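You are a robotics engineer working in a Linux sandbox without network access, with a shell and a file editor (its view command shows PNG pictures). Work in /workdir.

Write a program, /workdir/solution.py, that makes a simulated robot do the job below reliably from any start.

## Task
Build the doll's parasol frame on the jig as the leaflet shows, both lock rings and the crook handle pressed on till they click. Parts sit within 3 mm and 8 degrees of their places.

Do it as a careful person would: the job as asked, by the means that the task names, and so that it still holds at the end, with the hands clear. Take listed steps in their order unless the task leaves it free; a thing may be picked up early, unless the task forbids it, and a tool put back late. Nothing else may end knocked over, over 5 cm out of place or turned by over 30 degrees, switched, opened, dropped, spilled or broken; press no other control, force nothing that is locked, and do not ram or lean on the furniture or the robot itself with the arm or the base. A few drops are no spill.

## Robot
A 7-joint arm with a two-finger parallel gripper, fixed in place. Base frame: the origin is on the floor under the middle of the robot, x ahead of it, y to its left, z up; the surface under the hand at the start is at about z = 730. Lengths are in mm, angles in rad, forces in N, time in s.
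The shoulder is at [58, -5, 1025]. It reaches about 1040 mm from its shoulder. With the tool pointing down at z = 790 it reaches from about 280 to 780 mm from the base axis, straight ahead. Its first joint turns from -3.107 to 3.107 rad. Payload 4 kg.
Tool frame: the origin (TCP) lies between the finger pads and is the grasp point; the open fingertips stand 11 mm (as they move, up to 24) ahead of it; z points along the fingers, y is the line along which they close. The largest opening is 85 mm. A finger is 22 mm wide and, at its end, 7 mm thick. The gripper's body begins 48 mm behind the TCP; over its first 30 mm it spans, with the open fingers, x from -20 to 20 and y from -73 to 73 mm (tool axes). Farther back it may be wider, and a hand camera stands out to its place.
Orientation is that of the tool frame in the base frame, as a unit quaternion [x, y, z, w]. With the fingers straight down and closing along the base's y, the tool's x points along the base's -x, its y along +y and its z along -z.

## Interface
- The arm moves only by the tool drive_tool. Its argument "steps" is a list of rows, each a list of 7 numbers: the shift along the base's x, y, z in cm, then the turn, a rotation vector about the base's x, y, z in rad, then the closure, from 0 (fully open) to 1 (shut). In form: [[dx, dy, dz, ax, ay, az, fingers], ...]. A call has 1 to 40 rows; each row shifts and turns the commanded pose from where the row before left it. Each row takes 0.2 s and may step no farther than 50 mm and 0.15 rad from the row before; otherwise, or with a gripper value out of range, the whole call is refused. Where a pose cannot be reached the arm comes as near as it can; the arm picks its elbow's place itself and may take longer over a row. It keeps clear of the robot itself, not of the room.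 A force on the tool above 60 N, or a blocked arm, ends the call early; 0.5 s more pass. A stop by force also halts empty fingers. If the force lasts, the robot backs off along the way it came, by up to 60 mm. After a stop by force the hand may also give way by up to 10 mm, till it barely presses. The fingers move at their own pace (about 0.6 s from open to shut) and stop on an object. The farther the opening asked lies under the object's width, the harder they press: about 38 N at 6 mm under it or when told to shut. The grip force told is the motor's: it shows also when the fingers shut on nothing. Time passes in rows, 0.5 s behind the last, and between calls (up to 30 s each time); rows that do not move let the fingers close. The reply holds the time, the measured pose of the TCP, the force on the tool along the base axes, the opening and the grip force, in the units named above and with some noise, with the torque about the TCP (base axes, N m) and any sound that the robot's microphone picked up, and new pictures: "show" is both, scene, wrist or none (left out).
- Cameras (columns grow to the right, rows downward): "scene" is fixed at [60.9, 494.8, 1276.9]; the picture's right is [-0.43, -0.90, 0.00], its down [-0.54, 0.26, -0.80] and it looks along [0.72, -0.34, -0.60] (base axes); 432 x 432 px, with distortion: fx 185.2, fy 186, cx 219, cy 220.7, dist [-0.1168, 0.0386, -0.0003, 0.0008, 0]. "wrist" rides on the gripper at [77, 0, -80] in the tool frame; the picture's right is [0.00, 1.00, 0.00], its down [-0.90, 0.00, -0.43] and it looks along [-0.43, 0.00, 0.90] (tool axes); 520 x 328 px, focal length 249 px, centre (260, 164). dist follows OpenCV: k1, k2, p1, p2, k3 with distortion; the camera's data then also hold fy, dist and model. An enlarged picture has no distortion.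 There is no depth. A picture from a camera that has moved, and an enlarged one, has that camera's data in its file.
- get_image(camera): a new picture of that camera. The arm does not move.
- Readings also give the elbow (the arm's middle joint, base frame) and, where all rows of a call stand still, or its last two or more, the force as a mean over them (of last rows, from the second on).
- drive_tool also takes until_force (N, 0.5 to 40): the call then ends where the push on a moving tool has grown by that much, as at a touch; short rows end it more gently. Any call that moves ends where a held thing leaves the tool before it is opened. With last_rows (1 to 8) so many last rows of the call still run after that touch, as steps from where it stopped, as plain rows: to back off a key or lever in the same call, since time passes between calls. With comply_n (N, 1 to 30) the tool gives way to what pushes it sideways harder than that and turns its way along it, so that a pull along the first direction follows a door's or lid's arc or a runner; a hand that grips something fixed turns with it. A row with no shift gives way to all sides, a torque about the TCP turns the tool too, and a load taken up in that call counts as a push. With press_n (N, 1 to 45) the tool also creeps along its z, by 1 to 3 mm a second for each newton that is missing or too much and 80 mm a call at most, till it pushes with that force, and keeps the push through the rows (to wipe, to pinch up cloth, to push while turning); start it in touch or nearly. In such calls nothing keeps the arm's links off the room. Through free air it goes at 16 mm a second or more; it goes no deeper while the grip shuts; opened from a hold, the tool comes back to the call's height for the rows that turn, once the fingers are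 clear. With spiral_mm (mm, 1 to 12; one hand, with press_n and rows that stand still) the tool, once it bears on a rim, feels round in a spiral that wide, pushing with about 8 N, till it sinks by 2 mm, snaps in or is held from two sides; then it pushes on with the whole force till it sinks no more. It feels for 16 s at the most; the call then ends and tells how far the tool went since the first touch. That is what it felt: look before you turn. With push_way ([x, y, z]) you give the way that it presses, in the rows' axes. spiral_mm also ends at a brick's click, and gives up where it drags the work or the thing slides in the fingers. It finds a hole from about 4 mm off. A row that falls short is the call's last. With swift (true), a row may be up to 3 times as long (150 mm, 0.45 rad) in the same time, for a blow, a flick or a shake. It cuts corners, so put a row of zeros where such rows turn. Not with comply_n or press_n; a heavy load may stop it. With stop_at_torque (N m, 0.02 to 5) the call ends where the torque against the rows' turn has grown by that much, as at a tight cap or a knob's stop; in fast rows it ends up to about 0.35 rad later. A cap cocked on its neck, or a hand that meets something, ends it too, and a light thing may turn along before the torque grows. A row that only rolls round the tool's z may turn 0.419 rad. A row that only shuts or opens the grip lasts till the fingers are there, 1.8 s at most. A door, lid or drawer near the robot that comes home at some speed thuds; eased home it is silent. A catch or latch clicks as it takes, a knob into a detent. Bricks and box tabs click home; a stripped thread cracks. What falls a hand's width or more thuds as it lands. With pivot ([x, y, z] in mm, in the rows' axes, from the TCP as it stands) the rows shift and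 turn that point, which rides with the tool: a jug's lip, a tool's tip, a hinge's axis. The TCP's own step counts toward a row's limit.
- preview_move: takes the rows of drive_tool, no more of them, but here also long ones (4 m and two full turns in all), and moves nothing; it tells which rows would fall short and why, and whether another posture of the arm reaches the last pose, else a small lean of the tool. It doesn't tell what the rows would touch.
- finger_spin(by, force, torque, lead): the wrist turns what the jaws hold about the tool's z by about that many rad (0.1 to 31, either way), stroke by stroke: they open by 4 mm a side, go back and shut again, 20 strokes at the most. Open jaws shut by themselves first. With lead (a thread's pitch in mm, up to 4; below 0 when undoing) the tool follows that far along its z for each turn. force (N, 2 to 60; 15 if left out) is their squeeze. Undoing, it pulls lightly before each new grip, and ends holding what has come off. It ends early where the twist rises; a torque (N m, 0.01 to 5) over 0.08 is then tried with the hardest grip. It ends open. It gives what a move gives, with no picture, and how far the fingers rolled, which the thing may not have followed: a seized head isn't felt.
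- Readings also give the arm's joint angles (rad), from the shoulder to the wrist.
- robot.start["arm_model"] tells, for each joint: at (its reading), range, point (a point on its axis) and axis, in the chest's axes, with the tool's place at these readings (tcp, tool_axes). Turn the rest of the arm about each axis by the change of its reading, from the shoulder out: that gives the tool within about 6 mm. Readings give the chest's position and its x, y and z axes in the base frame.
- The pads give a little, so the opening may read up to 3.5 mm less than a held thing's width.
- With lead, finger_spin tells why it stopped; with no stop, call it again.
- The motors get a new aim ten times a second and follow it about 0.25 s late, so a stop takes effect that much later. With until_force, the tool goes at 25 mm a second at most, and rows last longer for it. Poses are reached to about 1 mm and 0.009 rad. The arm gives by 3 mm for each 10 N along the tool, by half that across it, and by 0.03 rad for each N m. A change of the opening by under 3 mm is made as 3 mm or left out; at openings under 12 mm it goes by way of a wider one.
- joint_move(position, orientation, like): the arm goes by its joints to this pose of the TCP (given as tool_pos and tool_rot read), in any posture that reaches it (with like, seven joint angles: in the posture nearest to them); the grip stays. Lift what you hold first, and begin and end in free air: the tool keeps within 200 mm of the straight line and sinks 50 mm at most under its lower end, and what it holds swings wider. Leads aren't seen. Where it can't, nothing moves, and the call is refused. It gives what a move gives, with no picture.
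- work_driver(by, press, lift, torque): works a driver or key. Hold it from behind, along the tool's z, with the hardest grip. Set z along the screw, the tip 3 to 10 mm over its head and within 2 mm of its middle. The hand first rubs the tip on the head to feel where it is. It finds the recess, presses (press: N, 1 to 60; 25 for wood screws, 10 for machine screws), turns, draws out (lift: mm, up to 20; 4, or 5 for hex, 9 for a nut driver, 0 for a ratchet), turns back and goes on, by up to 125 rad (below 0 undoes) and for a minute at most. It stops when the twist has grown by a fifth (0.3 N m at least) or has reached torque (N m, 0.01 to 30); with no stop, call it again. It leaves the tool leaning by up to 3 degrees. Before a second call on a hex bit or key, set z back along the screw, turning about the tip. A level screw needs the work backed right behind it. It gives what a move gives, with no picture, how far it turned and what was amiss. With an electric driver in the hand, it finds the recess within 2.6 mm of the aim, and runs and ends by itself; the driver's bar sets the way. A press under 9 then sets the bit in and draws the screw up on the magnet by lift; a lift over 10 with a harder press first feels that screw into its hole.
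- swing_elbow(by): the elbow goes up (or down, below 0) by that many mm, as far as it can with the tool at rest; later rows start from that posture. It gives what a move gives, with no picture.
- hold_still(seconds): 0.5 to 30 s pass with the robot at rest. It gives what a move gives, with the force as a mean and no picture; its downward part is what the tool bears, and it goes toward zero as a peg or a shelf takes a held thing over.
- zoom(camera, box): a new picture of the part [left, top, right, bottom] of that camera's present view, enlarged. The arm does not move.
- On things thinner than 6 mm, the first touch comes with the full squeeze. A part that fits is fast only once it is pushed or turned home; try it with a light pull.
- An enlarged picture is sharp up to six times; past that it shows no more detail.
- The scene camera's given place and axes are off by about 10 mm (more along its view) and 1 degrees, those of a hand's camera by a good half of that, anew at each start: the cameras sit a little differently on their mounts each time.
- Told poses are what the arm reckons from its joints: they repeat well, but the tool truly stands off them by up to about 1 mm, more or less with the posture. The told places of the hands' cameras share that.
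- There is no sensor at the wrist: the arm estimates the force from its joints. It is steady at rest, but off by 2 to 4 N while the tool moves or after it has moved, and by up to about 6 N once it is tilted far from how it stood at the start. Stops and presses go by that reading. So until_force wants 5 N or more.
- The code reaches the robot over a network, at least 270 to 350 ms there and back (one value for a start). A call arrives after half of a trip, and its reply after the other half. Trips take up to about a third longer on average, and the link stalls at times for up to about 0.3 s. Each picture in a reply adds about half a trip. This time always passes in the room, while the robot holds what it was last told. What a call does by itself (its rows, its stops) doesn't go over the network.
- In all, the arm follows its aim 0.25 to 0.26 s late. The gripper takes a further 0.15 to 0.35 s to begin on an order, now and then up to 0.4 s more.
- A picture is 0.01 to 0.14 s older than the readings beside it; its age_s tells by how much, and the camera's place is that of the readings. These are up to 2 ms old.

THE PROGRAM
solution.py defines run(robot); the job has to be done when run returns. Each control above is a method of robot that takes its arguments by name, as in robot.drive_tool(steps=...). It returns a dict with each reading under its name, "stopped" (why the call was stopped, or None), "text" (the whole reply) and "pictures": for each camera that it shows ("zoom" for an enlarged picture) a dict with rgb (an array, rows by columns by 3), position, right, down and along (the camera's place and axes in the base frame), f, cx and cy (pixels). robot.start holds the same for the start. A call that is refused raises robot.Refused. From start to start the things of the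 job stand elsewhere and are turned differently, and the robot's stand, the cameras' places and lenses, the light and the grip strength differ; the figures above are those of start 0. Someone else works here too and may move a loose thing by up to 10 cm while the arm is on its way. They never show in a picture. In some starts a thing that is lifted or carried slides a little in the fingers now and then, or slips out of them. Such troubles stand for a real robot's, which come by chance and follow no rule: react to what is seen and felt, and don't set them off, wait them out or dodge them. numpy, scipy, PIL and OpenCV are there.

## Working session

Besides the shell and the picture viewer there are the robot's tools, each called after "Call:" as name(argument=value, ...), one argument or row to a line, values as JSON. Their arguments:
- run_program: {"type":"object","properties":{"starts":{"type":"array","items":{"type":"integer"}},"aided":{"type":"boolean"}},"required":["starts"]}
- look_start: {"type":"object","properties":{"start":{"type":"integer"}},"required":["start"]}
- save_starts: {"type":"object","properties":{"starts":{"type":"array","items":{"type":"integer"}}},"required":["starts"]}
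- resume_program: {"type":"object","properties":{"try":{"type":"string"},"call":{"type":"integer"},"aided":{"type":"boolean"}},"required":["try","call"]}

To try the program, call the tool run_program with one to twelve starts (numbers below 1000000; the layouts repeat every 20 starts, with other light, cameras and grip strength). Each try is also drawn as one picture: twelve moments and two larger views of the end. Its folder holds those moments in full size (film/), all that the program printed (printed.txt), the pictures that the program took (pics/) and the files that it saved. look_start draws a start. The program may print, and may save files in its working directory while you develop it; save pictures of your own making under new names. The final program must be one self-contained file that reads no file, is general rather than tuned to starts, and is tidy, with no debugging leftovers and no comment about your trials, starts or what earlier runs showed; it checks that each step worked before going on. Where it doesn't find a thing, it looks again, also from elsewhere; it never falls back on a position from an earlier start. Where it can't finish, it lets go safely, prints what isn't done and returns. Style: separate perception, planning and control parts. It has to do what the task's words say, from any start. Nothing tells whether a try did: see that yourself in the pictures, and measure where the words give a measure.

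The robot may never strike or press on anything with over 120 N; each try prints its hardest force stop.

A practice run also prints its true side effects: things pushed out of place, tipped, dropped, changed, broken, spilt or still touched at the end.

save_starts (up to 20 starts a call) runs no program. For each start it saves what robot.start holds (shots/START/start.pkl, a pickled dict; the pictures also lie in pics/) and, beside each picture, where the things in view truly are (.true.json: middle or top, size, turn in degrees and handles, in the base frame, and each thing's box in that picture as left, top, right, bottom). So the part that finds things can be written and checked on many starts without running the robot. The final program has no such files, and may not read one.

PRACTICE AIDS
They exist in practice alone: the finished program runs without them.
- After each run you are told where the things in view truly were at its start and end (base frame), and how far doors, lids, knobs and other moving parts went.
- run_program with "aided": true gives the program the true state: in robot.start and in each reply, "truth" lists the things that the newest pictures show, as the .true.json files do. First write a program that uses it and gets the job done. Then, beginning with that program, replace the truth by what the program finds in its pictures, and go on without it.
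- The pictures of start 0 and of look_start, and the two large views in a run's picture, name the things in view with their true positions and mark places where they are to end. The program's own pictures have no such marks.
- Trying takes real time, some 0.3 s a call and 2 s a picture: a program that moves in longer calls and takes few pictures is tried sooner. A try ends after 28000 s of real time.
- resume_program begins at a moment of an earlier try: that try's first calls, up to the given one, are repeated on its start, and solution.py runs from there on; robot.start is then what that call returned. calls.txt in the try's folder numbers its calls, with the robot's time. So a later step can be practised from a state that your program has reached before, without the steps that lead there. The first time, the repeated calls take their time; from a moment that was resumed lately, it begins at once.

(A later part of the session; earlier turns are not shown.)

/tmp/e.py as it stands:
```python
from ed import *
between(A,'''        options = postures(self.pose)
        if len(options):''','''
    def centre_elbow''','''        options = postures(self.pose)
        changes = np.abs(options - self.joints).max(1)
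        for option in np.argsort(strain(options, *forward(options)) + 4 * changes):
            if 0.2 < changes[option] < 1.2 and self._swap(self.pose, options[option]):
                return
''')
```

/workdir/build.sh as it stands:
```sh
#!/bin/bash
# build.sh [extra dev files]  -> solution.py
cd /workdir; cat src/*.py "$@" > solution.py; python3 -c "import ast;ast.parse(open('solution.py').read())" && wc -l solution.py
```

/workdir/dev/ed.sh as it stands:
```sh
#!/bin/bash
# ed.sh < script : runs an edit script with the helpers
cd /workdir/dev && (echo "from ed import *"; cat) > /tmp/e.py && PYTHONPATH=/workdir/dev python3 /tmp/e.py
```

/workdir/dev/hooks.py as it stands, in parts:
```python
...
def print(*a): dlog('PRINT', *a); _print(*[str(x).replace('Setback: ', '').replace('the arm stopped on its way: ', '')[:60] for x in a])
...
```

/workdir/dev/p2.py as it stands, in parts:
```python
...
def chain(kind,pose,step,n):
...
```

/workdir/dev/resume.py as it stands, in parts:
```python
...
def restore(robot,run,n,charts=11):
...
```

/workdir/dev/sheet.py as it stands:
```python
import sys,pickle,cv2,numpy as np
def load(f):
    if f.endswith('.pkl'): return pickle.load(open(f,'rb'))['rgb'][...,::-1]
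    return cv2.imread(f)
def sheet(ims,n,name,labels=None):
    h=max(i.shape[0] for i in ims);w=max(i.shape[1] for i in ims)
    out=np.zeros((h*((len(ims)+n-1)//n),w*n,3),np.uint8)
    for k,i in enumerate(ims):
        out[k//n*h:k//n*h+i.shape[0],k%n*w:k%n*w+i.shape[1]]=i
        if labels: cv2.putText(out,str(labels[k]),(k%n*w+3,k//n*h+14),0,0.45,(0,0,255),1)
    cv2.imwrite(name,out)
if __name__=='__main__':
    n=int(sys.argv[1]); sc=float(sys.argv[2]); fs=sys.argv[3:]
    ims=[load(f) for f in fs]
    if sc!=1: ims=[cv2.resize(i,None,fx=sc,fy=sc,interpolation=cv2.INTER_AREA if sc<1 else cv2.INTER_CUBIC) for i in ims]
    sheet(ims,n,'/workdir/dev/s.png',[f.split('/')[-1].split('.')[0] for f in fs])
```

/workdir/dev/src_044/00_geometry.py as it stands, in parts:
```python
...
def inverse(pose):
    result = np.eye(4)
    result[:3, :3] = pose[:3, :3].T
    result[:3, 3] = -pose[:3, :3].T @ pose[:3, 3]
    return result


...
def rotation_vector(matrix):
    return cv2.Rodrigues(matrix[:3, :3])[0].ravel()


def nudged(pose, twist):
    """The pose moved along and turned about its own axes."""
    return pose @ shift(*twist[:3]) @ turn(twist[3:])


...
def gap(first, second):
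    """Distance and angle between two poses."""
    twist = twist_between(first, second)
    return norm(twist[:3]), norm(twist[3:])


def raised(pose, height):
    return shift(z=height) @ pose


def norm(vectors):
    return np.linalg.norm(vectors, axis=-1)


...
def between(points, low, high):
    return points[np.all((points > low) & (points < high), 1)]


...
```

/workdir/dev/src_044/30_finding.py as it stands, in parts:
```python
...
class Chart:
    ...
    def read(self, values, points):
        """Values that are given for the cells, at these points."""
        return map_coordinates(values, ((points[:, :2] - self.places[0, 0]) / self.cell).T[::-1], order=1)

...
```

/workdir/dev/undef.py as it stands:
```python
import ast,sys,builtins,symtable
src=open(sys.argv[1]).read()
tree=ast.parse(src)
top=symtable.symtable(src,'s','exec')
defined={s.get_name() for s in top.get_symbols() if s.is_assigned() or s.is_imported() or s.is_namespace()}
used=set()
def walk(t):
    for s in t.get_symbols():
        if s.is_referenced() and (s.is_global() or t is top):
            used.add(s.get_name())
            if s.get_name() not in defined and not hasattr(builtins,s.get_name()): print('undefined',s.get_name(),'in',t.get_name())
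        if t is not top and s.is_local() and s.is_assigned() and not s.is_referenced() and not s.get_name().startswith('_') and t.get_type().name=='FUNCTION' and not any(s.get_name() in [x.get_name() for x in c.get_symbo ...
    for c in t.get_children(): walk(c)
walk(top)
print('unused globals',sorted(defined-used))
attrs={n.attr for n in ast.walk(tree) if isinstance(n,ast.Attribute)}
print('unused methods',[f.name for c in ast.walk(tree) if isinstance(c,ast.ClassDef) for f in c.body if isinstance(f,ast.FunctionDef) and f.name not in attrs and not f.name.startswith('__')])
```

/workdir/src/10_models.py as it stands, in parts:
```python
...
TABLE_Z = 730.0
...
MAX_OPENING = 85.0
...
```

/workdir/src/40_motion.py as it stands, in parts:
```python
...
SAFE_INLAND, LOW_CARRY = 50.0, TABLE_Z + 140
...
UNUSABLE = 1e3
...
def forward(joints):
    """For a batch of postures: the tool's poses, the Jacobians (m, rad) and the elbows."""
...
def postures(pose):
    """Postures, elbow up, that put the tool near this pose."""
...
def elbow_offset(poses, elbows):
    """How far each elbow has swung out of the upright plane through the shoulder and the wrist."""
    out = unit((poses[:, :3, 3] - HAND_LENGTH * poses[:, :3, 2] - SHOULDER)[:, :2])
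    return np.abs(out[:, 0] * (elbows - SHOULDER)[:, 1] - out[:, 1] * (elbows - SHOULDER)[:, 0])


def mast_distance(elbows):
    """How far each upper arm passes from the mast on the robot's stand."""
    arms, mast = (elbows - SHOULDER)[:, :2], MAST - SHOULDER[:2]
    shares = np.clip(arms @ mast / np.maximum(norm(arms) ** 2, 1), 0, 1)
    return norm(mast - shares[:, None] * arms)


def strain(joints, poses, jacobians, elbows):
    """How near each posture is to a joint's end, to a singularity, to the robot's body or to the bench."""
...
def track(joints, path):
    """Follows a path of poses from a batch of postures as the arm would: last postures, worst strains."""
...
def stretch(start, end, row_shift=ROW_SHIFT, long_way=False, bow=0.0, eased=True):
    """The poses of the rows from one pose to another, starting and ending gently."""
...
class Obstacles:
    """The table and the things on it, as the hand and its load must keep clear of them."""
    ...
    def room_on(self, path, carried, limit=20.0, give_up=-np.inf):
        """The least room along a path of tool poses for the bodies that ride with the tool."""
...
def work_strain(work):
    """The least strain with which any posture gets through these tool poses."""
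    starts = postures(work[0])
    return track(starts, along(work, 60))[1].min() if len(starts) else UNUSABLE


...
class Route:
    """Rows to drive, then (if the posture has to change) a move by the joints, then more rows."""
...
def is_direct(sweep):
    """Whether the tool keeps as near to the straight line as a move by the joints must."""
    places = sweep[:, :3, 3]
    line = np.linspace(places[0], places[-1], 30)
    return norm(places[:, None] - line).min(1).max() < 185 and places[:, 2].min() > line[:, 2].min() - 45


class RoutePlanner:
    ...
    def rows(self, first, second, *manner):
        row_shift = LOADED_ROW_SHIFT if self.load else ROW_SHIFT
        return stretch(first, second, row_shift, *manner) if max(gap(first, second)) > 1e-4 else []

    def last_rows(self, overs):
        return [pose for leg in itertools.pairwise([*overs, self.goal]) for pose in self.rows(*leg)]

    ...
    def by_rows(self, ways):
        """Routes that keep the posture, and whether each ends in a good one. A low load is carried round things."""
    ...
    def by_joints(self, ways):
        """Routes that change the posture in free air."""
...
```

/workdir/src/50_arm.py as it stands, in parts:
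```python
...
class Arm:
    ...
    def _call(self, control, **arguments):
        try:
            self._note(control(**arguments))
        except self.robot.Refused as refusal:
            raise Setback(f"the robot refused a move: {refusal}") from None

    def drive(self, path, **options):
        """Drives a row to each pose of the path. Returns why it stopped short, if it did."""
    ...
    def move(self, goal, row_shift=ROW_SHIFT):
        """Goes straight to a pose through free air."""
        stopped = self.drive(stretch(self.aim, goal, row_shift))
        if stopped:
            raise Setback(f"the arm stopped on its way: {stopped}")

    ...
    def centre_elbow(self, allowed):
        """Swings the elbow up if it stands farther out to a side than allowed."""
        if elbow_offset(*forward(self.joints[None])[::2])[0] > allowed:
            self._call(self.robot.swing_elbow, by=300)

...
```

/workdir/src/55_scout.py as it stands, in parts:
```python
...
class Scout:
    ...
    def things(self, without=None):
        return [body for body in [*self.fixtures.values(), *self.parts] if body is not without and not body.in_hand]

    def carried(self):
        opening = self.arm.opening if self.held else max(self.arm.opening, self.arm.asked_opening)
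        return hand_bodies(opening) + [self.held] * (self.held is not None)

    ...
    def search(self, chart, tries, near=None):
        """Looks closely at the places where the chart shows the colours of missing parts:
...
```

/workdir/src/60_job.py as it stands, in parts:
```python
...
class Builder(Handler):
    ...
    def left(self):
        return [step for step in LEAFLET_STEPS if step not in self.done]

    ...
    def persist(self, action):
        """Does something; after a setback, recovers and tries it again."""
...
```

```bash
cd /workdir && head -24 runs/054_start4/log.txt | cut -c1-250
```

```text
  #1 1097.0s drive_tool5 up110  pos [244.8 388.2 862.1] F [-0.2  0.1 -0.5] w 16.0  out of reach, approached as far as the arm can: row 1 (row 1: the arm would meet the robot's body; short by 11.0 mm and 0.0 rad)
      joints [ 1.96  0.63  1.02  2.01  2.54 -0.69 -0.36] like [] mast 61
  #2 1099.1s joint_move  pos [245.5 388.7 862.7] F [ 0.8 -0.7  0.4] w 16.0  
      joints [ 1.72  0.51  0.64  2.    2.92 -0.59 -0.73] like [ 1.69  0.51  0.6   1.99  2.94 -0.58 -0.76] mast 104
PRINT first the arm stopped on its way: out of reach [ 1.72  0.51  0.64  2.    2.92 -0.59 -0.73]
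>> advance ========== 15 stretcher
>> take stretcher at [-33. 620. 755.] up [0. 0. 1.] w 3.9 at [40.  0. 20.] z [ 0.26 -0.   -0.97] cost 0.0 waycost 0.6
  #3 1101.5s drive_tool4 up108  pos [244.6 388.3 970.6] F [-0.2  0.4 -1.2] w 16.0  
  #4 1111.7s joint_move  pos [-33.8 618.8 970.3] F [ 1.4 -0.3  0. ] w 16.0  
      joints [ 1.85  0.84  0.37  0.83  2.87 -1.5   2.52] like [ 1.86  0.85  0.37  0.83  2.87 -1.51  2.53] mast 77
  #5 1113.6s drive_tool6 up-14  pos [-33.8 619.2 844.3] F [ 0.2 -0.1 -0.3] w 16.0  out of reach, approached as far as the arm can: row 5 (row 5: the arm would meet the robot's body; short by 17.0 mm and 0.035 rad)
      joints [ 1.95  0.84  0.29  1.28  3.06 -0.89  2.4 ] like [] mast 59
  REFUSED joint_move it found no way there; nothing moved [ 2.08  0.9   0.58  1.27  2.77 -0.93  2.59]
  REFUSED joint_move it found no way there; nothing moved [ 2.16  0.94  0.75  1.27  2.59 -0.97  2.7 ]
  REFUSED joint_move it found no way there; nothing moved [ 2.22  1.    0.92  1.27  2.43 -1.03  2.8 ]
  REFUSED joint_move it found no way there; nothing moved [ 2.27  1.06  1.07  1.27  2.28 -1.11  2.88]
!! take: the arm stopped on its way: out of reach
PRINT the arm stopped on its way: out of reach
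```

```bash
cd /workdir/dev && cat > t62.py <<'E'
from devlib import *
q=np.array([[1.85,0.84,0.37,0.83,2.87,-1.5,2.52]])
P=forward(q)[0][0]; print(P[:3,3], P[:3,2])
q1=np.array([[1.95,0.84,0.29,1.28,3.06,-0.89,2.4]]); P1=forward(q1)[0][0]; print(P1[:3,3],P1[:3,2], gap(P,P1))
for pose in stretch(P,P1,20):
    q,w=track(q,[pose]); print(pose[2,3].round(),q[0],w.round(2),mast_distance(forward(q)[2]).round())
E
python3 t62.py
```

```text
[-29.53 620.62 973.02] [ 0.    0.01 -1.  ]
[-37.01 621.37 845.55] [ 0.12  0.18 -0.98] (np.float64(127.69533519836888), np.float64(0.20817637054098287))
965.0 [ 1.86  0.83  0.37  0.87  2.88 -1.46  2.52] [1.61] [80.]
949.0 [ 1.88  0.83  0.38  0.94  2.89 -1.38  2.52] [3.16] [75.]
929.0 [ 1.91  0.82  0.39  1.02  2.9  -1.28  2.52] [6.7] [70.]
909.0 [ 1.94  0.82  0.39  1.1   2.91 -1.19  2.52] [12.39] [65.]
889.0 [ 1.96  0.83  0.4   1.16  2.92 -1.09  2.51] [20.72] [60.]
869.0 [ 1.99  0.83  0.41  1.22  2.93 -1.    2.5 ] [32.16] [55.]
854.0 [ 2.01  0.85  0.42  1.26  2.93 -0.93  2.49] [43.89] [52.]
846.0 [ 2.01  0.85  0.42  1.28  2.93 -0.9   2.49] [50.72] [50.]
```

```bash
cd /workdir && dev/ed.sh <<'E'
sub(O,'''                    if costs[best] < UNUSABLE and self.obstacles.room_on(sweep, self.carried, 41, 40) >= 40:''','''                    if costs[best] < self.tolerable and self.obstacles.room_on(sweep, self.carried, 41, 40) >= 40:''')
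sub(O,'''        self.easiest = work_strain(work)
''','''        self.easiest = work_strain(work)
        self.tolerable = min(self.easiest + 8, UNUSABLE)
''')
sub(O,'''def way_out(pose''','''def relaxing(pose, joints):
    """A path that takes the tool from this pose and the arm from this posture some way towards an easy one."""
    easy = np.array([0.5, 0.6, 0, 1.3, 0, np.copysign(1.2, joints[5]), 0])
    poses = forward(np.linspace(joints, joints + np.clip(easy - joints, -0.35, 0.35), 24))[0]
    return [other @ inverse(poses[0]) @ pose for other in poses[1:]]


def way_out(pose''')
between(S,'''        for allowed, rise in ((130''','''            route = RoutePlanner''','''        for allowed, rise, relax in ((130, 0, False), (30, 0, False), (30, 60, False), (30, 0, True)):
            clear = way_out(arm.aim, obstacles, self.carried())
            clear = raised(clear, rise * (clear[2, 3] < TABLE_Z + 300))
            if clear[2, 3] > arm.aim[2, 3] + 1:
                arm.move(clear, 10)
            if relax and obstacles.room_on(path := relaxing(arm.aim, arm.joints), self.carried(), 6) > 5:
                arm.drive(path)
                may_swap = True
            arm.centre_elbow(allowed)
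''')
E
cat > dev/r3.py <<'E'


def run(robot):
    B=restore(robot,'047_start4',118)
    if robot.start.get('time',0)<1100:
        try:
            B.arm.move(raised(B.arm.aim,110))
        except Setback as e: print('first',e, B.arm.joints)
    try:
        B.persist(B.advance)
    except Impasse as e: print(e)
E
./build.sh dev/hooks.py dev/resume.py dev/r3.py; tail -8 runs/054_start4/calls.txt
```

```text
3034 solution.py
427 1095.6 s drive_tool
428 1095.0 s zoom
429 1095.5 s get_image
430 1097.0 s drive_tool
431 1099.1 s joint_move
432 1101.5 s drive_tool
433 1111.7 s joint_move
434 1113.6 s drive_tool
```

Call:
resume_program(
  try="047_start4",
  call=428,
)

```text
start 4: the program ran to its end; ended at 1125 s after 44 calls; force stops 0; side effects: none; picture: runs/055_start4/film.png
truly, at the start (base frame, mm): short black notch middle [379.0, 105.0, 751.0], turned -1.0 degrees; yellow stop sleeve middle [499.0, 254.0, 753.0], turned -45.0 degrees; tall green runner middle [453.0, 26.0, 759.0], turned 12.0 degrees; gold tip cup middle [576.0, 49.0, 736.0], turned 81.0 degrees; red collar middle [548.0, 303.0, 751.0], turned -45.0 degrees; long bamboo rib middle [46.0, 734.0, 760.0], turned 56.0 degrees; red stretcher middle [-31.0, 619.0, 755.0], turned 56.0 degrees; long bamboo rib middle [75.0, 715.0, 760.0], turned 56.0 degrees; red stretcher middle [-3.0, 600.0, 755.0], turned 56.0 degrees; long bamboo rib middle [103.0, 696.0, 760.0], turned 56.0 degrees; red stretcher middle [25.0, 581.0, 755.0], turned 56.0 degrees; long bamboo rib middle [131.0, 677.0, 760.0], turned 56.0 degrees; red stretcher middle [53.0, 562.0, 755.0], turned 56.0 degrees; long bamboo rib middle [159.0, 658.0, 760.0], turned 56.0 degrees; red stretcher middle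 [81.0, 543.0, 755.0], turned 56.0 degrees; long bamboo rib middle [187.0, 639.0, 760.0], turned 56.0 degrees
truly, at the end (base frame, mm): short black notch middle [306.0, 405.0, 776.0], turned 75.0 degrees; yellow stop sleeve middle [305.0, 405.0, 799.0], turned 3.0 degrees; tall green runner middle [306.0, 405.0, 832.0], turned 76.0 degrees; red collar middle [548.0, 303.0, 751.0], turned -45.0 degrees; long bamboo rib middle [283.0, 320.0, 778.0], turned -105.0 degrees; red stretcher middle [-31.0, 619.0, 755.0], turned 56.0 degrees; long bamboo rib middle [219.0, 381.0, 778.0], turned -165.0 degrees; red stretcher middle [253.0, 391.0, 801.0], turned -165.0 degrees; long bamboo rib middle [243.0, 468.0, 778.0], turned 135.0 degrees; red stretcher middle [268.0, 441.0, 801.0], turned 134.0 degrees; long bamboo rib middle [329.0, 490.0, 778.0], turned 75.0 degrees; red stretcher middle [318.0, 454.0, 801.0], turned 74.0 degrees; long bamboo rib middle [390.0, 428.0, 778.0], turned 15.0 degrees; red stretcher middle [355.0, 419.0, 801.0], turned 14.0 degrees; long bamboo rib middle [368.0, 342.0, 778.0], turned -45.0 degrees; red stretcher middle [342.0, 369.0, 801.0], turned -46.0 degrees
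first out of reach [ 1.72  0.5   0.64  2.    2.93 -0.59 -0.74]
out of reach
out of reach
out of reach
out of reach
out of reach
out of reach
out of reach
out of reach
out of reach
```

```bash
cd /workdir && head -30 runs/055_start4/log.txt | cut -c1-220
```

```text
  #1 1097.0s drive_tool5 up110  pos [244.8 388.2 862.1] F [-0.1  0.   0. ] w 16.0  out of reach, approached as far as the arm can: row 1 (row 1: the arm would meet the robot's body; short by 11.0 mm and 0.0 rad)
      joints [ 1.96  0.63  1.02  2.01  2.54 -0.69 -0.36] like [] mast 61
  #2 1099.2s joint_move  pos [245.3 388.7 862.5] F [ 0.3 -0.3  0.4] w 16.0  
      joints [ 1.72  0.5   0.64  2.    2.93 -0.59 -0.74] like [ 1.69  0.51  0.6   1.99  2.94 -0.58 -0.76] mast 105
PRINT first the arm stopped on its way: out of reach [ 1.72  0.5   0.64  2.    2.93 -0.59 -0.74]
>> advance ========== 15 stretcher
>> take stretcher at [-33. 620. 755.] up [0. 0. 1.] w 3.9 at [40.  0. 20.] z [ 0.26 -0.   -0.97] cost 0.0 waycost 0.6
  #3 1102.4s swing_elbow {'by': 300} pos [245.7 388.6 862.7] F [ 0.4 -0.2  0.7] w 16.0  out of reach, approached as far as the arm can: row 1
      joints [ 1.62  0.48  0.49  2.    3.06 -0.58 -0.87] like [] mast 122
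  #4 1105.8s drive_tool8 up60  pos [245.  388.5 892.6] F [-0.9 -0.3 -1.4] w 16.0  out of reach, approached as far as the arm can: row 5 (row 5: the arm would meet the robot's body; short by 9.0 mm and 0.0 rad)
      joints [ 1.69  0.43  0.58  1.96  3.05 -0.67 -0.84] like [] mast 111
  REFUSED joint_move it found no way there; nothing moved [ 1.89  0.53  0.9   1.95  2.76 -0.71 -0.57]
  REFUSED joint_move it found no way there; nothing moved [ 2.    0.62  1.09  1.95  2.57 -0.77 -0.39]
  REFUSED joint_move it found no way there; nothing moved [ 2.06  0.72  1.25  1.95  2.41 -0.86 -0.23]
  REFUSED joint_move it found no way there; nothing moved [ 2.1   0.82  1.39  1.95  2.28 -0.96 -0.11]
!! take: the arm stopped on its way: out of reach
PRINT Setback: the arm stopped on its way: out of reach
>> recover 
  #5 1108.7s drive_tool5 up30  pos [245.2 388.4 898.4] F [ 0.1 -0.1 -1.4] w 16.0  out of reach, approached as far as the arm can: row 2 (row 2: the arm would meet the robot's body; short by 4.0 mm and 0.0 rad)
      joints [ 1.7   0.42  0.59  1.96  3.06 -0.69 -0.84] like [] mast 110
  REFUSED joint_move it found no way there; nothing moved [ 1.9   0.53  0.91  1.94  2.77 -0.73 -0.57]
  REFUSED joint_move it found no way there; nothing moved [ 2.    0.61  1.1   1.94  2.58 -0.79 -0.39]
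  REFUSED joint_move it found no way there; nothing moved [ 2.07  0.71  1.26  1.94  2.42 -0.87 -0.24]
  REFUSED joint_move it found no way there; nothing moved [ 2.1   0.81  1.4   1.94  2.29 -0.97 -0.12]
!! recover: the arm stopped on its way: out of reach
PRINT Setback: the arm stopped on its way: out of reach
>> recover 
  #6 1111.2s drive_tool5 up30  pos [245.2 388.3 898.2] F [ 0.2 -0.1 -1.4] w 16.0  out of reach, approached as far as the arm can: row 1 (row 1: the arm would meet the robot's body; short by 3.0 mm and 0.0 rad)
      joints [ 1.7   0.42  0.59  1.96  3.06 -0.69 -0.84] like [] mast 110
  REFUSED joint_move it found no way there; nothing moved [ 1.9   0.53  0.91  1.94  2.77 -0.73 -0.57]
```

```bash
cd /workdir/dev && cat > t63.py <<'E'
from devlib import *
import re
tot=0
for f in sorted(glob.glob('/workdir/runs/03[7-9]*/log.txt')+glob.glob('/workdir/runs/04[0-7]*/log.txt')):
    T=open(f).read()
    q=np.array([k.split() for k in re.findall(r' q \[(.*)\]',T)],float)
    if len(q)<50: continue
    print(f.split('/')[-2],len(q),'flipped',(np.abs(q[:,4])>2.2).sum(),'q6<0',(q[:,5]<0).sum(),'jm',T.count('joint_move'),'oor',len(re.findall(r'drive_tool.*out of reach',T)),'swing oor',len(re.findall(r'swing_elbow.*out of reach',T)),'/',T.count('swing_elbow'),'noroute',T.count('PRINT Setback: there is no free route'))
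E
python3 t63.py
```

```text
037_start120 64 flipped 0 q6<0 0 jm 0 oor 0 swing oor 4 / 4 noroute 0
037_start123 88 flipped 0 q6<0 0 jm 0 oor 0 swing oor 3 / 3 noroute 0
037_start126 107 flipped 0 q6<0 0 jm 0 oor 0 swing oor 6 / 6 noroute 0
037_start127 65 flipped 0 q6<0 0 jm 0 oor 0 swing oor 1 / 1 noroute 0
037_start128 176 flipped 0 q6<0 0 jm 3 oor 0 swing oor 7 / 7 noroute 0
037_start130 95 flipped 0 q6<0 0 jm 0 oor 0 swing oor 7 / 7 noroute 0
037_start132 60 flipped 0 q6<0 0 jm 0 oor 0 swing oor 1 / 1 noroute 0
037_start133 94 flipped 0 q6<0 0 jm 0 oor 0 swing oor 3 / 3 noroute 0
037_start134 88 flipped 0 q6<0 0 jm 0 oor 0 swing oor 3 / 3 noroute 0
037_start136 58 flipped 0 q6<0 0 jm 1 oor 0 swing oor 3 / 3 noroute 0
037_start138 88 flipped 0 q6<0 0 jm 0 oor 0 swing oor 4 / 4 noroute 0
037_start139 88 flipped 0 q6<0 0 jm 0 oor 0 swing oor 4 / 4 noroute 0
038_start140 86 flipped 0 q6<0 0 jm 0 oor 0 swing oor 2 / 2 noroute 0
038_start147 86 flipped 0 q6<0 0 jm 0 oor 0 swing oor 4 / 4 noroute 0
038_start148 93 flipped 0 q6<0 0 jm 0 oor 0 swing oor 1 / 1 noroute 0
038_start150 93 flipped 0 q6<0 0 jm 0 oor 0 swing oor 9 / 9 noroute 0
038_start152 122 flipped 1 q6<0 2 jm 1 oor 0 swing oor 9 / 9 noroute 0
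038_start156 131 flipped 0 q6<0 0 jm 2 oor 0 swing oor 5 / 5 noroute 0
039_start161 90 flipped 0 q6<0 0 jm 0 oor 0 swing oor 3 / 3 noroute 0
039_start162 93 flipped 0 q6<0 0 jm 0 oor 0 swing oor 4 / 4 noroute 0
039_start163 100 flipped 0 q6<0 0 jm 0 oor 0 swing oor 4 / 4 noroute 0
039_start165 125 flipped 0 q6<0 0 jm 0 oor 0 swing oor 6 / 6 noroute 0
039_start169 88 flipped 0 q6<0 0 jm 0 oor 0 swing oor 3 / 3 noroute 0
039_start174 105 flipped 0 q6<0 0 jm 0 oor 0 swing oor 5 / 5 noroute 0
039_start177 111 flipped 0 q6<0 0 jm 0 oor 0 swing oor 4 / 4 noroute 0
042_start184 142 flipped 0 q6<0 0 jm 1 oor 0 swing oor 8 / 8 noroute 0
042_start186 109 flipped 0 q6<0 2 jm 0 oor 0 swing oor 8 / 8 noroute 0
042_start191 106 flipped 0 q6<0 0 jm 0 oor 0 swing oor 4 / 4 noroute 0
042_start193 93 flipped 0 q6<0 0 jm 0 oor 0 swing oor 5 / 5 noroute 0
042_start195 103 flipped 0 q6<0 1 jm 0 oor 0 swing oor 8 / 8 noroute 0
042_start198 114 flipped 0 q6<0 0 jm 0 oor 0 swing oor 8 / 8 noroute 0
042_start199 88 flipped 0 q6<0 0 jm 1 oor 0 swing oor 7 / 7 noroute 0
043_start186 54 flipped 0 q6<0 0 jm 0 oor 0 swing oor 2 / 2 noroute 0
047_start15 224 flipped 0 q6<0 1 jm 0 oor 0 swing oor 7 / 7 noroute 0
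047_start18 186 flipped 0 q6<0 0 jm 0 oor 0 swing oor 4 / 4 noroute 0
047_start207 172 flipped 127 q6<0 147 jm 28 oor 0 swing oor 53 / 53 noroute 0
047_start213 179 flipped 3 q6<0 4 jm 1 oor 0 swing oor 9 / 9 noroute 0
047_start4 118 flipped 12 q6<0 12 jm 4 oor 9 swing oor 14 / 14 noroute 1
```

```bash
cd /workdir/dev && cat > t64.py <<'E'
import re,numpy as np
for run in ('047_start207','047_start213','047_start4','038_start152'):
    L=open('/workdir/runs/%s/log.txt'%run).read().split('\n'); prev=False; last=0; n=0
    for i,l in enumerate(L):
        k=re.search(r' q \[(.*)\]',l)
        if k:
            q=np.array(k.group(1).split(),float); fl=abs(q[4])>2.0
            if fl and not prev and n<1:
                n+=1; print('---',run); print('\n'.join(x[:150] for x in L[last:i+1] if not x.startswith('fit')))
            prev=fl; last=i
E
python3 t64.py
```

```text
--- 047_start207
  pic25 #51 zoom 3.9 view-aim [-1.16 -0.02 -0.15] q [ 0.43  0.88  0.43  1.39 -0.29  1.28  0.66]
  #52 150.8s drive_tool2 up-0  pos [515.9  89.  818.2] F [-1.2 -2.5 -0.2] w 33.2  
  #53 153.4s drive_tool9 up-5 {'until_force': 8.0} pos [513.3  93.2 780.1] F [-1.4 -3.3  2. ] w 33.2  
  #54 155.4s drive_tool1 up0  pos [513.4  93.1 780.3] F [-1.5 -3.2  1.9] w 20.8  
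  #55 157.4s drive_tool6 up38  pos [513.8  93.4 818.6] F [-1.8 -2.3 -1.7] w 20.8  
  #56 168.5s drive_tool40 up42  pos [406.  326.  859.6] F [ 0.9 -2.3 -0.6] w 20.8  
  #57 172.1s drive_tool14 up129  pos [406.1 445.6 978.2] F [-0.3 -1.2 -2.4] w 20.8  
  pic26 #58 zoom 3.6 view-aim [-0.61 -0.05  0.03] q [ 1.34  0.85  0.29  0.99 -2.74 -1.56 -1.97]
--- 047_start213
  pic176 #595 zoom 2.5 view-aim [-0.1  -0.71 -0.39] q [ 0.24  0.93  0.87  2.13  0.58 -0.08 -1.67]
  #596 1440.2s drive_tool2 up-0  pos [ 452.6 -320.5  794.6] F [-1.3  0.7  0.2] w 24.8  
  #597 1442.8s drive_tool9 up-5 {'until_force': 8.0} pos [ 451.5 -320.1  756.9] F [-1.7  0.6  0.8] w 24.8  
  #598 1444.2s drive_tool1 up0  pos [ 451.5 -320.1  757. ] F [-1.6  0.6  0.8] w 13.7  
  #599 1446.3s drive_tool6 up38  pos [ 452.2 -320.   794.7] F [-1.7  0.5 -0.6] w 13.7  
  #600 1451.6s swing_elbow {'by': 300} pos [ 452.3 -320.4  794.9] F [-2.  -1.   0.3] w 13.7  out of reach, approached as far as the arm can: row 1
  #601 1462.3s drive_tool11 up225  pos [ 451.2 -319.8 1021.3] F [-0.5  1.2 -0.6] w 13.7  
  #602 1466.2s joint_move  pos [ 562.7  153.4 1019.2] F [ 1.   0.4 -0.6] w 13.7  
  #603 1468.8s drive_tool9 up-2  pos [563.4 152.1 975.4] F [0.3 2.6 0.6] w 13.7  
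  pic177 #604 zoom 1.7 view-aim [ 0.5  -0.01 -0.37] q [-0.5   1.3  -1.45  0.99 -2.77 -1.64  1.56]
--- 047_start4
  pic106 #371 zoom 2.5 view-aim [ 0.63 -0.03 -0.23] q [ 1.67  0.44  0.34  2.28  1.26  0.29 -2.31]
  #372 926.4s drive_tool2 up2  pos [252.3 381.5 860.9] F [-2.1  0.3  0.6] w 12.8  
  #373 929.1s drive_tool9 up-5 {'until_force': 8.0} pos [250.5 386.5 823.5] F [-1.3 -0.7  0.8] w 12.8  
  #374 930.6s drive_tool1 up0  pos [250.5 386.4 823.4] F [-1.4 -0.7  0.6] w 6.0  
  #375 932.7s drive_tool6 up38  pos [249.8 386.4 861.2] F [ 0.5 -0.3  0.3] w 6.0  
>> set_down 
  #376 942.0s drive_tool31 up0  pos [634.9 -30.3 783.7] F [ 1.   0.1 -0.6] w 6.0  
  pic107 #377 zoom 2.1 view-aim [ 1.46 -0.18  0.35] q [ 0.23  0.94  0.56  1.36  2.6  -0.98 -1.66]
--- 038_start152
  pic39 #105 zoom 2.6 view-aim [ 1.6  -1.66  0.03] q [ 0.01  0.94 -0.57  1.18  0.74  1.32  0.91]
>> take notch at [634.  77. 742.] up [0. 0. 1.] w 50.1 at [ 8.  0. 24.] z [-0.69 -0.   -0.72] cost 2.6 waycost 0.5
  #106 291.1s drive_tool14 up-2  pos [626.6  77.3 792.4] F [-0.1 -0.5 -1.5] w 62.8  
  pic40 #107 zoom 3.2 view-aim [ 0.63 -0.15 -0.53] q [-0.16  0.89 -0.56  2.14  2.45  0.79  0.66]
```

```bash
cd /workdir && cp dev/src_044/50_arm.py src/50_arm.py && dev/ed.sh <<'E'
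sub(A,'''        if norm(drift[:3]) < 3:
            self.aim = nudged(self.aim, 0.5 * drift)
''','''        self.aim = nudged(self.aim, np.clip(norm(drift[:3]) / 4, 0.5, 1) * drift)
''')
sub(A,'''        self.clicked = False
''','''        self.clicked, self.cramped = False, False
''')
sub(A,'''            if self.reply["stopped"] or "out of reach" in self.reply["text"]:
''','''            self.cramped = "out of reach" in self.reply["text"]
            if self.reply["stopped"] or self.cramped:
''')
sub(A,'''    """Keeps the latest readings, the commanded pose (aim), and whether a push fit has been heard to click home."""''',
'''    """Keeps the latest readings, the commanded pose (aim), whether the last rows were out of the arm's reach
    (cramped), and whether a push fit has been heard to click home."""''')
sub(A,'''        """Swings the elbow up if it stands farther out to a side than allowed."""
        if elbow_offset(*forward(self.joints[None])[::2])[0] > allowed:''','''        """Swings the elbow up if it stands farther out to a side than allowed, and the forearm isn't twisted."""
        if elbow_offset(*forward(self.joints[None])[::2])[0] > allowed and abs(self.joints[4]) < TWISTED:''')
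sub(O,'''np.array([90, 130, 180, 240, 290, 340])
''','''np.array([90, 130, 180, 240, 290, 340, 410])
''')
sub(O,'''SAFE_INLAND, LOW_CARRY = 50.0, TABLE_Z + 140
''','''SAFE_INLAND, LOW_CARRY, ALOFT = 50.0, TABLE_Z + 140, TABLE_Z + 400
''')
sub(O,'''LINKS = (''','''TWISTED = 2.0  # With the forearm rolled farther than this, the wrist has little room left.
LINKS = (''')
sub(O,'''    cost += (np.maximum(90 - mast_distance(elbows), 0) / 11) ** 3
''','''    cost += np.maximum((90 - mast_distance(elbows)) / 11, 0) ** 3
    cost += np.maximum((np.abs(joints[:, 4]) - TWISTED) / 0.4, 0) ** 2
''')
sub(O,'''        self.tolerable = min(self.easiest + 8, UNUSABLE)
''','')
between(O,'''            fallback = None
            for route, good in self.by_rows''','''        return None

    def free''','''            fallback = None
            for route, good in itertools.chain(self.by_rows(ways), self.by_joints(ways if may_swap else [])):
                if good:
                    return route
                fallback = fallback or route
            if fallback:
                return fallback
''')
between(O,'''    def by_joints(self''','''def way_out''','''    def by_joints(self, ways):
        """Routes that change the posture in free air, and whether each ends in a good one.
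        High above all things the empty hand may swing as it likes."""
        for above, (over, *later) in sorted(ways, key=lambda way: way[0][2, 3]):
            first, last, options = self.rows(self.start, above), self.last_rows([over, *later]), postures(over)
            risen, rising = track(self.joints, first)
            if rising[0] >= self.bearable or not len(options):
                continue
            options, aloft = track(options, [over])[0], not self.load and min(above[2, 3], over[2, 3]) > ALOFT
            strains = track(options, [over, *last, *self.work])[1]
            order = np.argsort(strains + 0.15 * np.abs(options - risen).max(1))
            sweeps = ((best, forward(np.linspace(risen[0], options[best], 40))[0])
                      for best in order if strains[best] < min(self.easiest + 8, UNUSABLE))
            for best, sweep in itertools.islice(filter(lambda option: aloft or is_direct(option[1]), sweeps), 3):
                if aloft or self.obstacles.room_on(sweep, self.carried, 41, 40) >= 40:
                    yield Route(first, (over, options[best]), last), strains[best] < self.easiest + 2


def relaxing(pose, joints, obstacles, carried):
    """A short free path from this pose, rising if it can, on which the arm gets into an easier posture."""
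    (model,), (jacobian,), _ = forward(joints[None])
    twists = np.random.default_rng(0).normal(0, (0.05, 0.05, 0.05, 0.25, 0.25, 0.25), (400, 6))
    ends = joints + twists @ np.linalg.pinv(jacobian).T
    ends = ends[np.abs(ends - joints).max(1) < 0.7]
    poses, jacobians, elbows = forward(ends)
    needed = np.clip(obstacles.room_on([pose], carried) - 0.5, 0, 5)
    for end in ends[np.argsort(strain(ends, poses, jacobians, elbows) - poses[:, 2, 3] / 50)[:80]]:
        path = list(forward(np.linspace(joints, end, 21)[1:])[0] @ inverse(model) @ pose)
        if obstacles.room_on(path, carried, needed + 1, needed) >= needed:
            return path
    return []


''')
between(S,'''        for allowed, rise, relax in''','''            route = RoutePlanner''','''        for allowed, rise, relax in ((130, 0, False), (30, 0, False), (30, 60, False), (30, 0, True)):
            if relax or arm.cramped:
                self.relax()
            clear = way_out(arm.aim, obstacles, self.carried())
            clear = raised(clear, rise * (clear[2, 3] < TABLE_Z + 300))
            if clear[2, 3] > arm.aim[2, 3] + 1:
                arm.move(clear, 10)
            arm.centre_elbow(allowed)
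''')
sub(S,'''            may_swap = route is None
''','''            may_swap = route is None or rise > 0
''')
sub(S,'''    def reach(self, work):''','''    def relax(self):
        self.arm.drive(relaxing(self.arm.aim, self.arm.joints, Obstacles(self.things()), self.carried()))

    def reach(self, work):''')
sub(J,'''        if arm.aim[2, 3] < TABLE_Z + 300:
            arm.move(raised(arm.aim, 30), 10)''','''        if arm.cramped:
            self.relax()
        elif arm.aim[2, 3] < TABLE_Z + 300:
            arm.move(raised(arm.aim, 30), 10)''')
E
./build.sh dev/hooks.py dev/resume.py dev/r3.py;  awk 'length>120' src/*.py; tail -5 runs/055_start4/calls.txt;  sed -n 428,436p runs/055_start4/calls.txt
```

```text
3038 solution.py
436 1113.8 s drive_tool
437 1116.3 s drive_tool
438 1118.7 s drive_tool
439 1121.3 s drive_tool
440 1123.8 s drive_tool
428 1095.0 s zoom
429 1095.5 s get_image
430 1097.0 s drive_tool
431 1099.2 s joint_move
432 1102.4 s swing_elbow
433 1105.8 s drive_tool
434 1108.7 s drive_tool
435 1111.2 s drive_tool
436 1113.8 s drive_tool
```

Call:
resume_program(
  try="047_start4",
  call=428,
)

```text
start 4: the program ran to its end; ended at 1147 s after 25 calls; force stops 0; side effects: none; picture: runs/056_start4/film.png
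truly, at the start (base frame, mm): short black notch middle [379.0, 105.0, 751.0], turned -1.0 degrees; yellow stop sleeve middle [499.0, 254.0, 753.0], turned -45.0 degrees; tall green runner middle [453.0, 26.0, 759.0], turned 12.0 degrees; gold tip cup middle [576.0, 49.0, 736.0], turned 81.0 degrees; red collar middle [548.0, 303.0, 751.0], turned -45.0 degrees; long bamboo rib middle [46.0, 734.0, 760.0], turned 56.0 degrees; red stretcher middle [-31.0, 619.0, 755.0], turned 56.0 degrees; long bamboo rib middle [75.0, 715.0, 760.0], turned 56.0 degrees; red stretcher middle [-3.0, 600.0, 755.0], turned 56.0 degrees; long bamboo rib middle [103.0, 696.0, 760.0], turned 56.0 degrees; red stretcher middle [25.0, 581.0, 755.0], turned 56.0 degrees; long bamboo rib middle [131.0, 677.0, 760.0], turned 56.0 degrees; red stretcher middle [53.0, 562.0, 755.0], turned 56.0 degrees; long bamboo rib middle [159.0, 658.0, 760.0], turned 56.0 degrees; red stretcher middle [81.0, 543.0, 755.0], turned 56.0 degrees; long bamboo rib middle [187.0, 639.0, 760.0], turned 56.0 degrees
truly, at the end (base frame, mm): short black notch middle [306.0, 405.0, 776.0], turned 75.0 degrees; yellow stop sleeve middle [305.0, 405.0, 799.0], turned 3.0 degrees; tall green runner middle [306.0, 405.0, 832.0], turned 76.0 degrees; gold tip cup middle [576.0, 49.0, 736.0], turned 81.0 degrees; long bamboo rib middle [283.0, 320.0, 778.0], turned -105.0 degrees; red stretcher middle [-31.0, 619.0, 755.0], turned 56.0 degrees; long bamboo rib middle [219.0, 381.0, 778.0], turned -165.0 degrees; red stretcher middle [253.0, 391.0, 801.0], turned -165.0 degrees; long bamboo rib middle [243.0, 468.0, 778.0], turned 135.0 degrees; red stretcher middle [268.0, 441.0, 801.0], turned 134.0 degrees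; long bamboo rib middle [329.0, 490.0, 778.0], turned 75.0 degrees; red stretcher middle [318.0, 454.0, 801.0], turned 74.0 degrees; long bamboo rib middle [390.0, 428.0, 778.0], turned 15.0 degrees; red stretcher middle [355.0, 419.0, 801.0], turned 14.0 degrees; long bamboo rib middle [368.0, 342.0, 778.0], turned -45.0 degrees; red stretcher middle [342.0, 369.0, 801.0], turned -46.0 degrees
first out of reach [ 1.96  0.63  1.02  2.01  2.54 -0.69 -0.36]
out of reach
out of reach
out of reach
out of reach
out of reach
out of reach
out of reach
out of reach
out of reach
```

```bash
cd /workdir && head -30 runs/056_start4/log.txt | cut -c1-220
```

```text
  #1 1097.0s drive_tool5 up110  pos [244.8 388.2 862.1] F [0. 0. 0.] w 16.0  out of reach, approached as far as the arm can: row 1 (row 1: the arm would meet the robot's body; short by 11.0 mm and 0.0 rad)
      joints [ 1.96  0.63  1.02  2.01  2.54 -0.69 -0.36] like [] mast 61
PRINT first the arm stopped on its way: out of reach [ 1.96  0.63  1.02  2.01  2.54 -0.69 -0.36]
>> advance ========== 15 stretcher
>> take stretcher at [-33. 620. 755.] up [0. 0. 1.] w 3.9 at [40.  0. 20.] z [ 0.26 -0.   -0.97] cost 0.0 waycost 0.5
  #2 1098.4s drive_tool20 up119  pos [244.8 388.2 862. ] F [0. 0. 0.] w 16.0  out of reach, approached as far as the arm can: row 1 (row 1: the arm would meet the robot's body; short by 3.0 mm and 0.035 rad)
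      joints [ 1.96  0.63  1.02  2.01  2.54 -0.69 -0.36] like [] mast 61
  #3 1102.1s drive_tool9 up278  pos [244.8 388.2 862. ] F [0. 0. 0.] w 16.0  out of reach, approached as far as the arm can: row 1 (row 1: the arm would meet the robot's body; short by 16.0 mm and 0.017 rad)
      joints [ 1.96  0.63  1.02  2.01  2.54 -0.69 -0.36] like [] mast 61
!! take: the arm stopped on its way: out of reach
PRINT Setback: the arm stopped on its way: out of reach
>> recover 
  #4 1103.2s drive_tool20 up119  pos [244.8 388.2 862. ] F [0. 0. 0.] w 16.0  out of reach, approached as far as the arm can: row 1 (row 1: the arm would meet the robot's body; short by 3.0 mm and 0.035 rad)
      joints [ 1.96  0.63  1.02  2.01  2.54 -0.69 -0.36] like [] mast 61
>> advance ========== 15 stretcher
>> take stretcher at [-33. 620. 755.] up [0. 0. 1.] w 3.9 at [40.  0. 20.] z [ 0.26 -0.   -0.97] cost 0.0 waycost 0.5
  #5 1104.4s drive_tool20 up119  pos [244.8 388.2 862. ] F [-0.1  0.   0.1] w 16.0  out of reach, approached as far as the arm can: row 1 (row 1: the arm would meet the robot's body; short by 3.0 mm and 0.035 rad)
      joints [ 1.96  0.63  1.02  2.01  2.54 -0.69 -0.36] like [] mast 61
  #6 1108.9s drive_tool9 up278  pos [244.8 388.2 862. ] F [0. 0. 0.] w 16.0  out of reach, approached as far as the arm can: row 1 (row 1: the arm would meet the robot's body; short by 16.0 mm and 0.017 rad)
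      joints [ 1.96  0.63  1.02  2.01  2.54 -0.69 -0.36] like [] mast 61
!! take: the arm stopped on its way: out of reach
PRINT Setback: the arm stopped on its way: out of reach
>> recover 
  #7 1110.0s drive_tool20 up119  pos [244.8 388.2 862. ] F [-0.1  0.   0. ] w 16.0  out of reach, approached as far as the arm can: row 1 (row 1: the arm would meet the robot's body; short by 3.0 mm and 0.035 rad)
      joints [ 1.96  0.63  1.02  2.01  2.54 -0.69 -0.36] like [] mast 61
>> advance ========== 15 stretcher
>> take stretcher at [-33. 620. 755.] up [0. 0. 1.] w 3.9 at [40.  0. 20.] z [ 0.26 -0.   -0.97] cost 0.0 waycost 0.5
  #8 1111.2s drive_tool20 up119  pos [244.8 388.2 862. ] F [-0.1  0.  -0.1] w 16.0  out of reach, approached as far as the arm can: row 1 (row 1: the arm would meet the robot's body; short by 3.0 mm and 0.035 rad)
      joints [ 1.96  0.63  1.02  2.01  2.54 -0.69 -0.36] like [] mast 61
  #9 1114.8s drive_tool9 up278  pos [244.8 388.2 862. ] F [0. 0. 0.] w 16.0  out of reach, approached as far as the arm can: row 1 (row 1: the arm would meet the robot's body; short by 16.0 mm and 0.017 rad)
```

```bash
cd /workdir && dev/ed.sh <<'E'
between(A,'''        closure = float(1 - self.asked_opening''','''            self.cramped =''','''        for first in range(0, len(path), 40):
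            piece = path[first:first + 40]
            self._call(self.robot.drive_tool, steps=self._rows(piece), **options)
''')
sub(A,'''            self.aim = last
        return None
''','''            self.aim = piece[-1]
        return None

    def _rows(self, path):
        closure = 1 - self.asked_opening / MAX_OPENING
        return [np.r_[(pose - last)[:3, 3] / 10, rotation_vector(pose[:3, :3] @ last[:3, :3].T), closure].tolist()
                for last, pose in itertools.pairwise([self.aim, *path])]

    def can_drive(self, path):
        return "short" not in self.robot.preview_move(steps=self._rows(path))["text"]
''')
between(O,'''def relaxing(''','''    (model,)''','''def relaxing(pose, joints, obstacles, carried):
    """Short free paths from this pose; first those that rise, and on which the arm gets into an easier posture."""
''')
sub(O,'''poses[:, 2, 3] / 50)[:80]]:''','''poses[:, 2, 3] / 50)[:150]]:''')
sub(O,'''            return path
    return []
''','''            yield path
''')
sub(S,'''        self.arm.drive(relaxing(self.arm.aim, self.arm.joints, Obstacles(self.things()), self.carried()))
''','''        """Gets the arm a little way out of an awkward posture."""
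        paths = relaxing(self.arm.aim, self.arm.joints, Obstacles(self.things()), self.carried())
        self.arm.drive(next(filter(self.arm.can_drive, paths), []))
''')
E
./build.sh dev/hooks.py dev/resume.py dev/r3.py;  awk 'length>120' src/*.py; sed -n '/def drive/,/def move/p' src/50_arm.py
```

```text
3042 solution.py
    def drive(self, path, **options):
        """Drives a row to each pose of the path. Returns why it stopped short, if it did."""
        for first in range(0, len(path), 40):
            piece = path[first:first + 40]
            self._call(self.robot.drive_tool, steps=self._rows(piece), **options)
            self.cramped = "out of reach" in self.reply["text"]
            if self.reply["stopped"] or self.cramped:
                self.aim = self.pose
                return self.reply["stopped"] or "out of reach"
            self.aim = piece[-1]
        return None

    def _rows(self, path):
        closure = 1 - self.asked_opening / MAX_OPENING
        return [np.r_[(pose - last)[:3, 3] / 10, rotation_vector(pose[:3, :3] @ last[:3, :3].T), closure].tolist()
                for last, pose in itertools.pairwise([self.aim, *path])]

    def can_drive(self, path):
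        return "short" not in self.robot.preview_move(steps=self._rows(path))["text"]

    def move(self, goal, row_shift=ROW_SHIFT):
```

Call:
resume_program(
  try="047_start4",
  call=428,
)

```text
start 4: the program ran to its end; ended at 1149 s after 22 calls; force stops 0; side effects: none; picture: runs/057_start4/film.png
truly, at the start (base frame, mm): short black notch middle [379.0, 105.0, 751.0], turned -1.0 degrees; yellow stop sleeve middle [499.0, 254.0, 753.0], turned -45.0 degrees; tall green runner middle [453.0, 26.0, 759.0], turned 12.0 degrees; gold tip cup middle [576.0, 49.0, 736.0], turned 81.0 degrees; red collar middle [548.0, 303.0, 751.0], turned -45.0 degrees; long bamboo rib middle [46.0, 734.0, 760.0], turned 56.0 degrees; red stretcher middle [-31.0, 619.0, 755.0], turned 56.0 degrees; long bamboo rib middle [75.0, 715.0, 760.0], turned 56.0 degrees; red stretcher middle [-3.0, 600.0, 755.0], turned 56.0 degrees; long bamboo rib middle [103.0, 696.0, 760.0], turned 56.0 degrees; red stretcher middle [25.0, 581.0, 755.0], turned 56.0 degrees; long bamboo rib middle [131.0, 677.0, 760.0], turned 56.0 degrees; red stretcher middle [53.0, 562.0, 755.0], turned 56.0 degrees; long bamboo rib middle [159.0, 658.0, 760.0], turned 56.0 degrees; red stretcher middle [81.0, 543.0, 755.0], turned 56.0 degrees; long bamboo rib middle [187.0, 639.0, 760.0], turned 56.0 degrees
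truly, at the end (base frame, mm): short black notch middle [306.0, 405.0, 776.0], turned 75.0 degrees; yellow stop sleeve middle [305.0, 405.0, 799.0], turned 3.0 degrees; tall green runner middle [305.0, 405.0, 832.0], turned 75.0 degrees; long bamboo rib middle [282.0, 320.0, 778.0], turned -105.0 degrees; red stretcher middle [291.0, 354.0, 801.0], turned -105.0 degrees; long bamboo rib middle [219.0, 381.0, 778.0], turned -165.0 degrees; red stretcher middle [254.0, 391.0, 801.0], turned -165.0 degrees; long bamboo rib middle [243.0, 468.0, 778.0], turned 135.0 degrees; red stretcher middle [269.0, 441.0, 801.0], turned 134.0 degrees; long bamboo rib middle [329.0, 490.0, 778.0], turned 75.0 degrees; red stretcher middle [318.0, 454.0, 801.0], turned 74.0 degrees; long bamboo rib middle [390.0, 428.0, 778.0], turned 15.0 degrees; red stretcher middle [354.0, 419.0, 801.0], turned 14.0 degrees; long bamboo rib middle [368.0, 342.0, 778.0], turned -45.0 degrees; red stretcher middle [342.0, 369.0, 801.0], turned -46.0 degrees; white lock ring middle [306.0, 405.0, 783.0], turned -30.0 degrees
first out of reach [ 1.96  0.63  1.02  2.01  2.54 -0.69 -0.36]
```

```bash
cd /workdir && head -30 runs/057_start4/log.txt | cut -c1-220
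```

```text
  #1 1097.0s drive_tool5 up110  pos [244.8 388.2 862.1] F [-0.2  0.1 -0.5] w 16.0  out of reach, approached as far as the arm can: row 1 (row 1: the arm would meet the robot's body; short by 11.0 mm and 0.0 rad)
      joints [ 1.96  0.63  1.02  2.01  2.54 -0.69 -0.36] like [] mast 61
PRINT first the arm stopped on its way: out of reach [ 1.96  0.63  1.02  2.01  2.54 -0.69 -0.36]
>> advance ========== 15 stretcher
>> take stretcher at [-33. 620. 755.] up [0. 0. 1.] w 3.9 at [40.  0. 20.] z [ 0.26 -0.   -0.97] cost 0.0 waycost 0.5
  #5 1103.4s drive_tool20 up104  pos [280.6 339.2 966.6] F [ 0.   0.3 -0.8] w 16.0  
  #6 1106.1s drive_tool6 up174  pos [ 280.9  339.6 1140.9] F [-0.2 -0.3 -1.4] w 16.0  
  #7 1120.6s joint_move  pos [ -32.2  613.6 1140.6] F [-0.4 -0.9  0.3] w 16.0  
      joints [ 1.8   0.67 -0.04  0.63  0.22  1.66 -0.82] like [ 1.81  0.67 -0.    0.63  0.2   1.67 -0.81] mast 88
  #8 1123.5s drive_tool10 up-16  pos [-32.9 618.8 812.3] F [-0.4 -0.4  0.5] w 16.0  
  pic1 #9 zoom 2.3 view-aim [ 0.05  0.23 -0.1 ] q [ 1.81  0.86 -0.01  1.36  0.29  0.77 -1.04]
fit1 take stretcher True d [ 0.01 -0.33 -0.2   0.26 -0.22  0.01] | 1.21 1.21 1.21 1.01 1.13
  #10 1125.5s drive_tool2 up0  pos [-33.  618.8 812.8] F [-0.6 -0.4  0.5] w 16.0  
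  #11 1128.2s drive_tool9 up-5 {'until_force': 8.0} pos [-33.1 618.5 774.5] F [ 0.2 -0.3  0.1] w 16.0  
  #12 1129.7s drive_tool1 up0  pos [-33.1 618.6 774.8] F [ 0.1 -0.4  0.1] w 4.0  
  #13 1131.7s drive_tool6 up38  pos [-33.4 619.1 813.6] F [-0.4 -0.5 -1.1] w 4.0  
  #14 1137.9s drive_tool23 up28  pos [288.2 346.5 841.3] F [-0.6  0.4  0. ] w 4.0  
  pic2 #15 zoom 1.0 view-aim [-1.58  0.67  0.38] q [ 1.24  0.45  0.42  2.14 -0.66  0.46 -2.14]
  best follow_in_hand stretcher 0.78 d [-0.28  0.07  0.12  0.17  0.05  0.18] | 0.78 0.77 0.78 0.55 0.69
fit2 sight stretcher 0.77 d [-0.25  0.07  0.16  0.17 -0.01  0.17] jig 0.75 d [0.09 0.06 0.19 0.   0.   0.  ]
    in hand off grip [-0.25  0.07  0.16  0.17 -0.01  0.17]
  #16 1140.1s drive_tool2 up0  pos [288.2 346.7 841.1] F [-0.9  0.2  0.5] w 4.0  
  #17 1143.5s drive_tool13 up-5 {'until_force': 8.0} pos [288.7 346.7 818.6] F [-0.6  0.6  5.5] w 4.0  
<< lower ended -0.3 False
>> release at [300. 389. 820.] up [-0.47  0.    0.88] tool z [ 0.06  0.22 -0.97]
  #18 1144.8s drive_tool2 up2  pos [288.7 346.5 818.8] F [-0.2  0.9  1.3] w 4.0  
  #19 1146.3s drive_tool1 up0  pos [288.8 346.5 818.7] F [0.4 0.1 0.1] w 16.0  
  #20 1148.2s drive_tool5 up38  pos [289.  346.5 856.7] F [ 0.4 -0.2 -0.9] w 16.0  
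  pic3 #21 zoom 2.2 view-aim [-0.74  0.81 -0.  ] q [ 1.27  0.42  0.46  2.12 -0.61  0.52 -2.18]
fit3 check_place stretcher worth 1.08 edge 0.81 d [-0.27 -0.59 -0.88  0.34 -0.04 -0.27]
```

```bash
cd /workdir && cp -r src dev/src_058 && ./build.sh dev/hooks.py && python3 dev/undef.py solution.py | grep -v "unused local"
```

```text
3006 solution.py
unused globals ['run']
unused methods []
```

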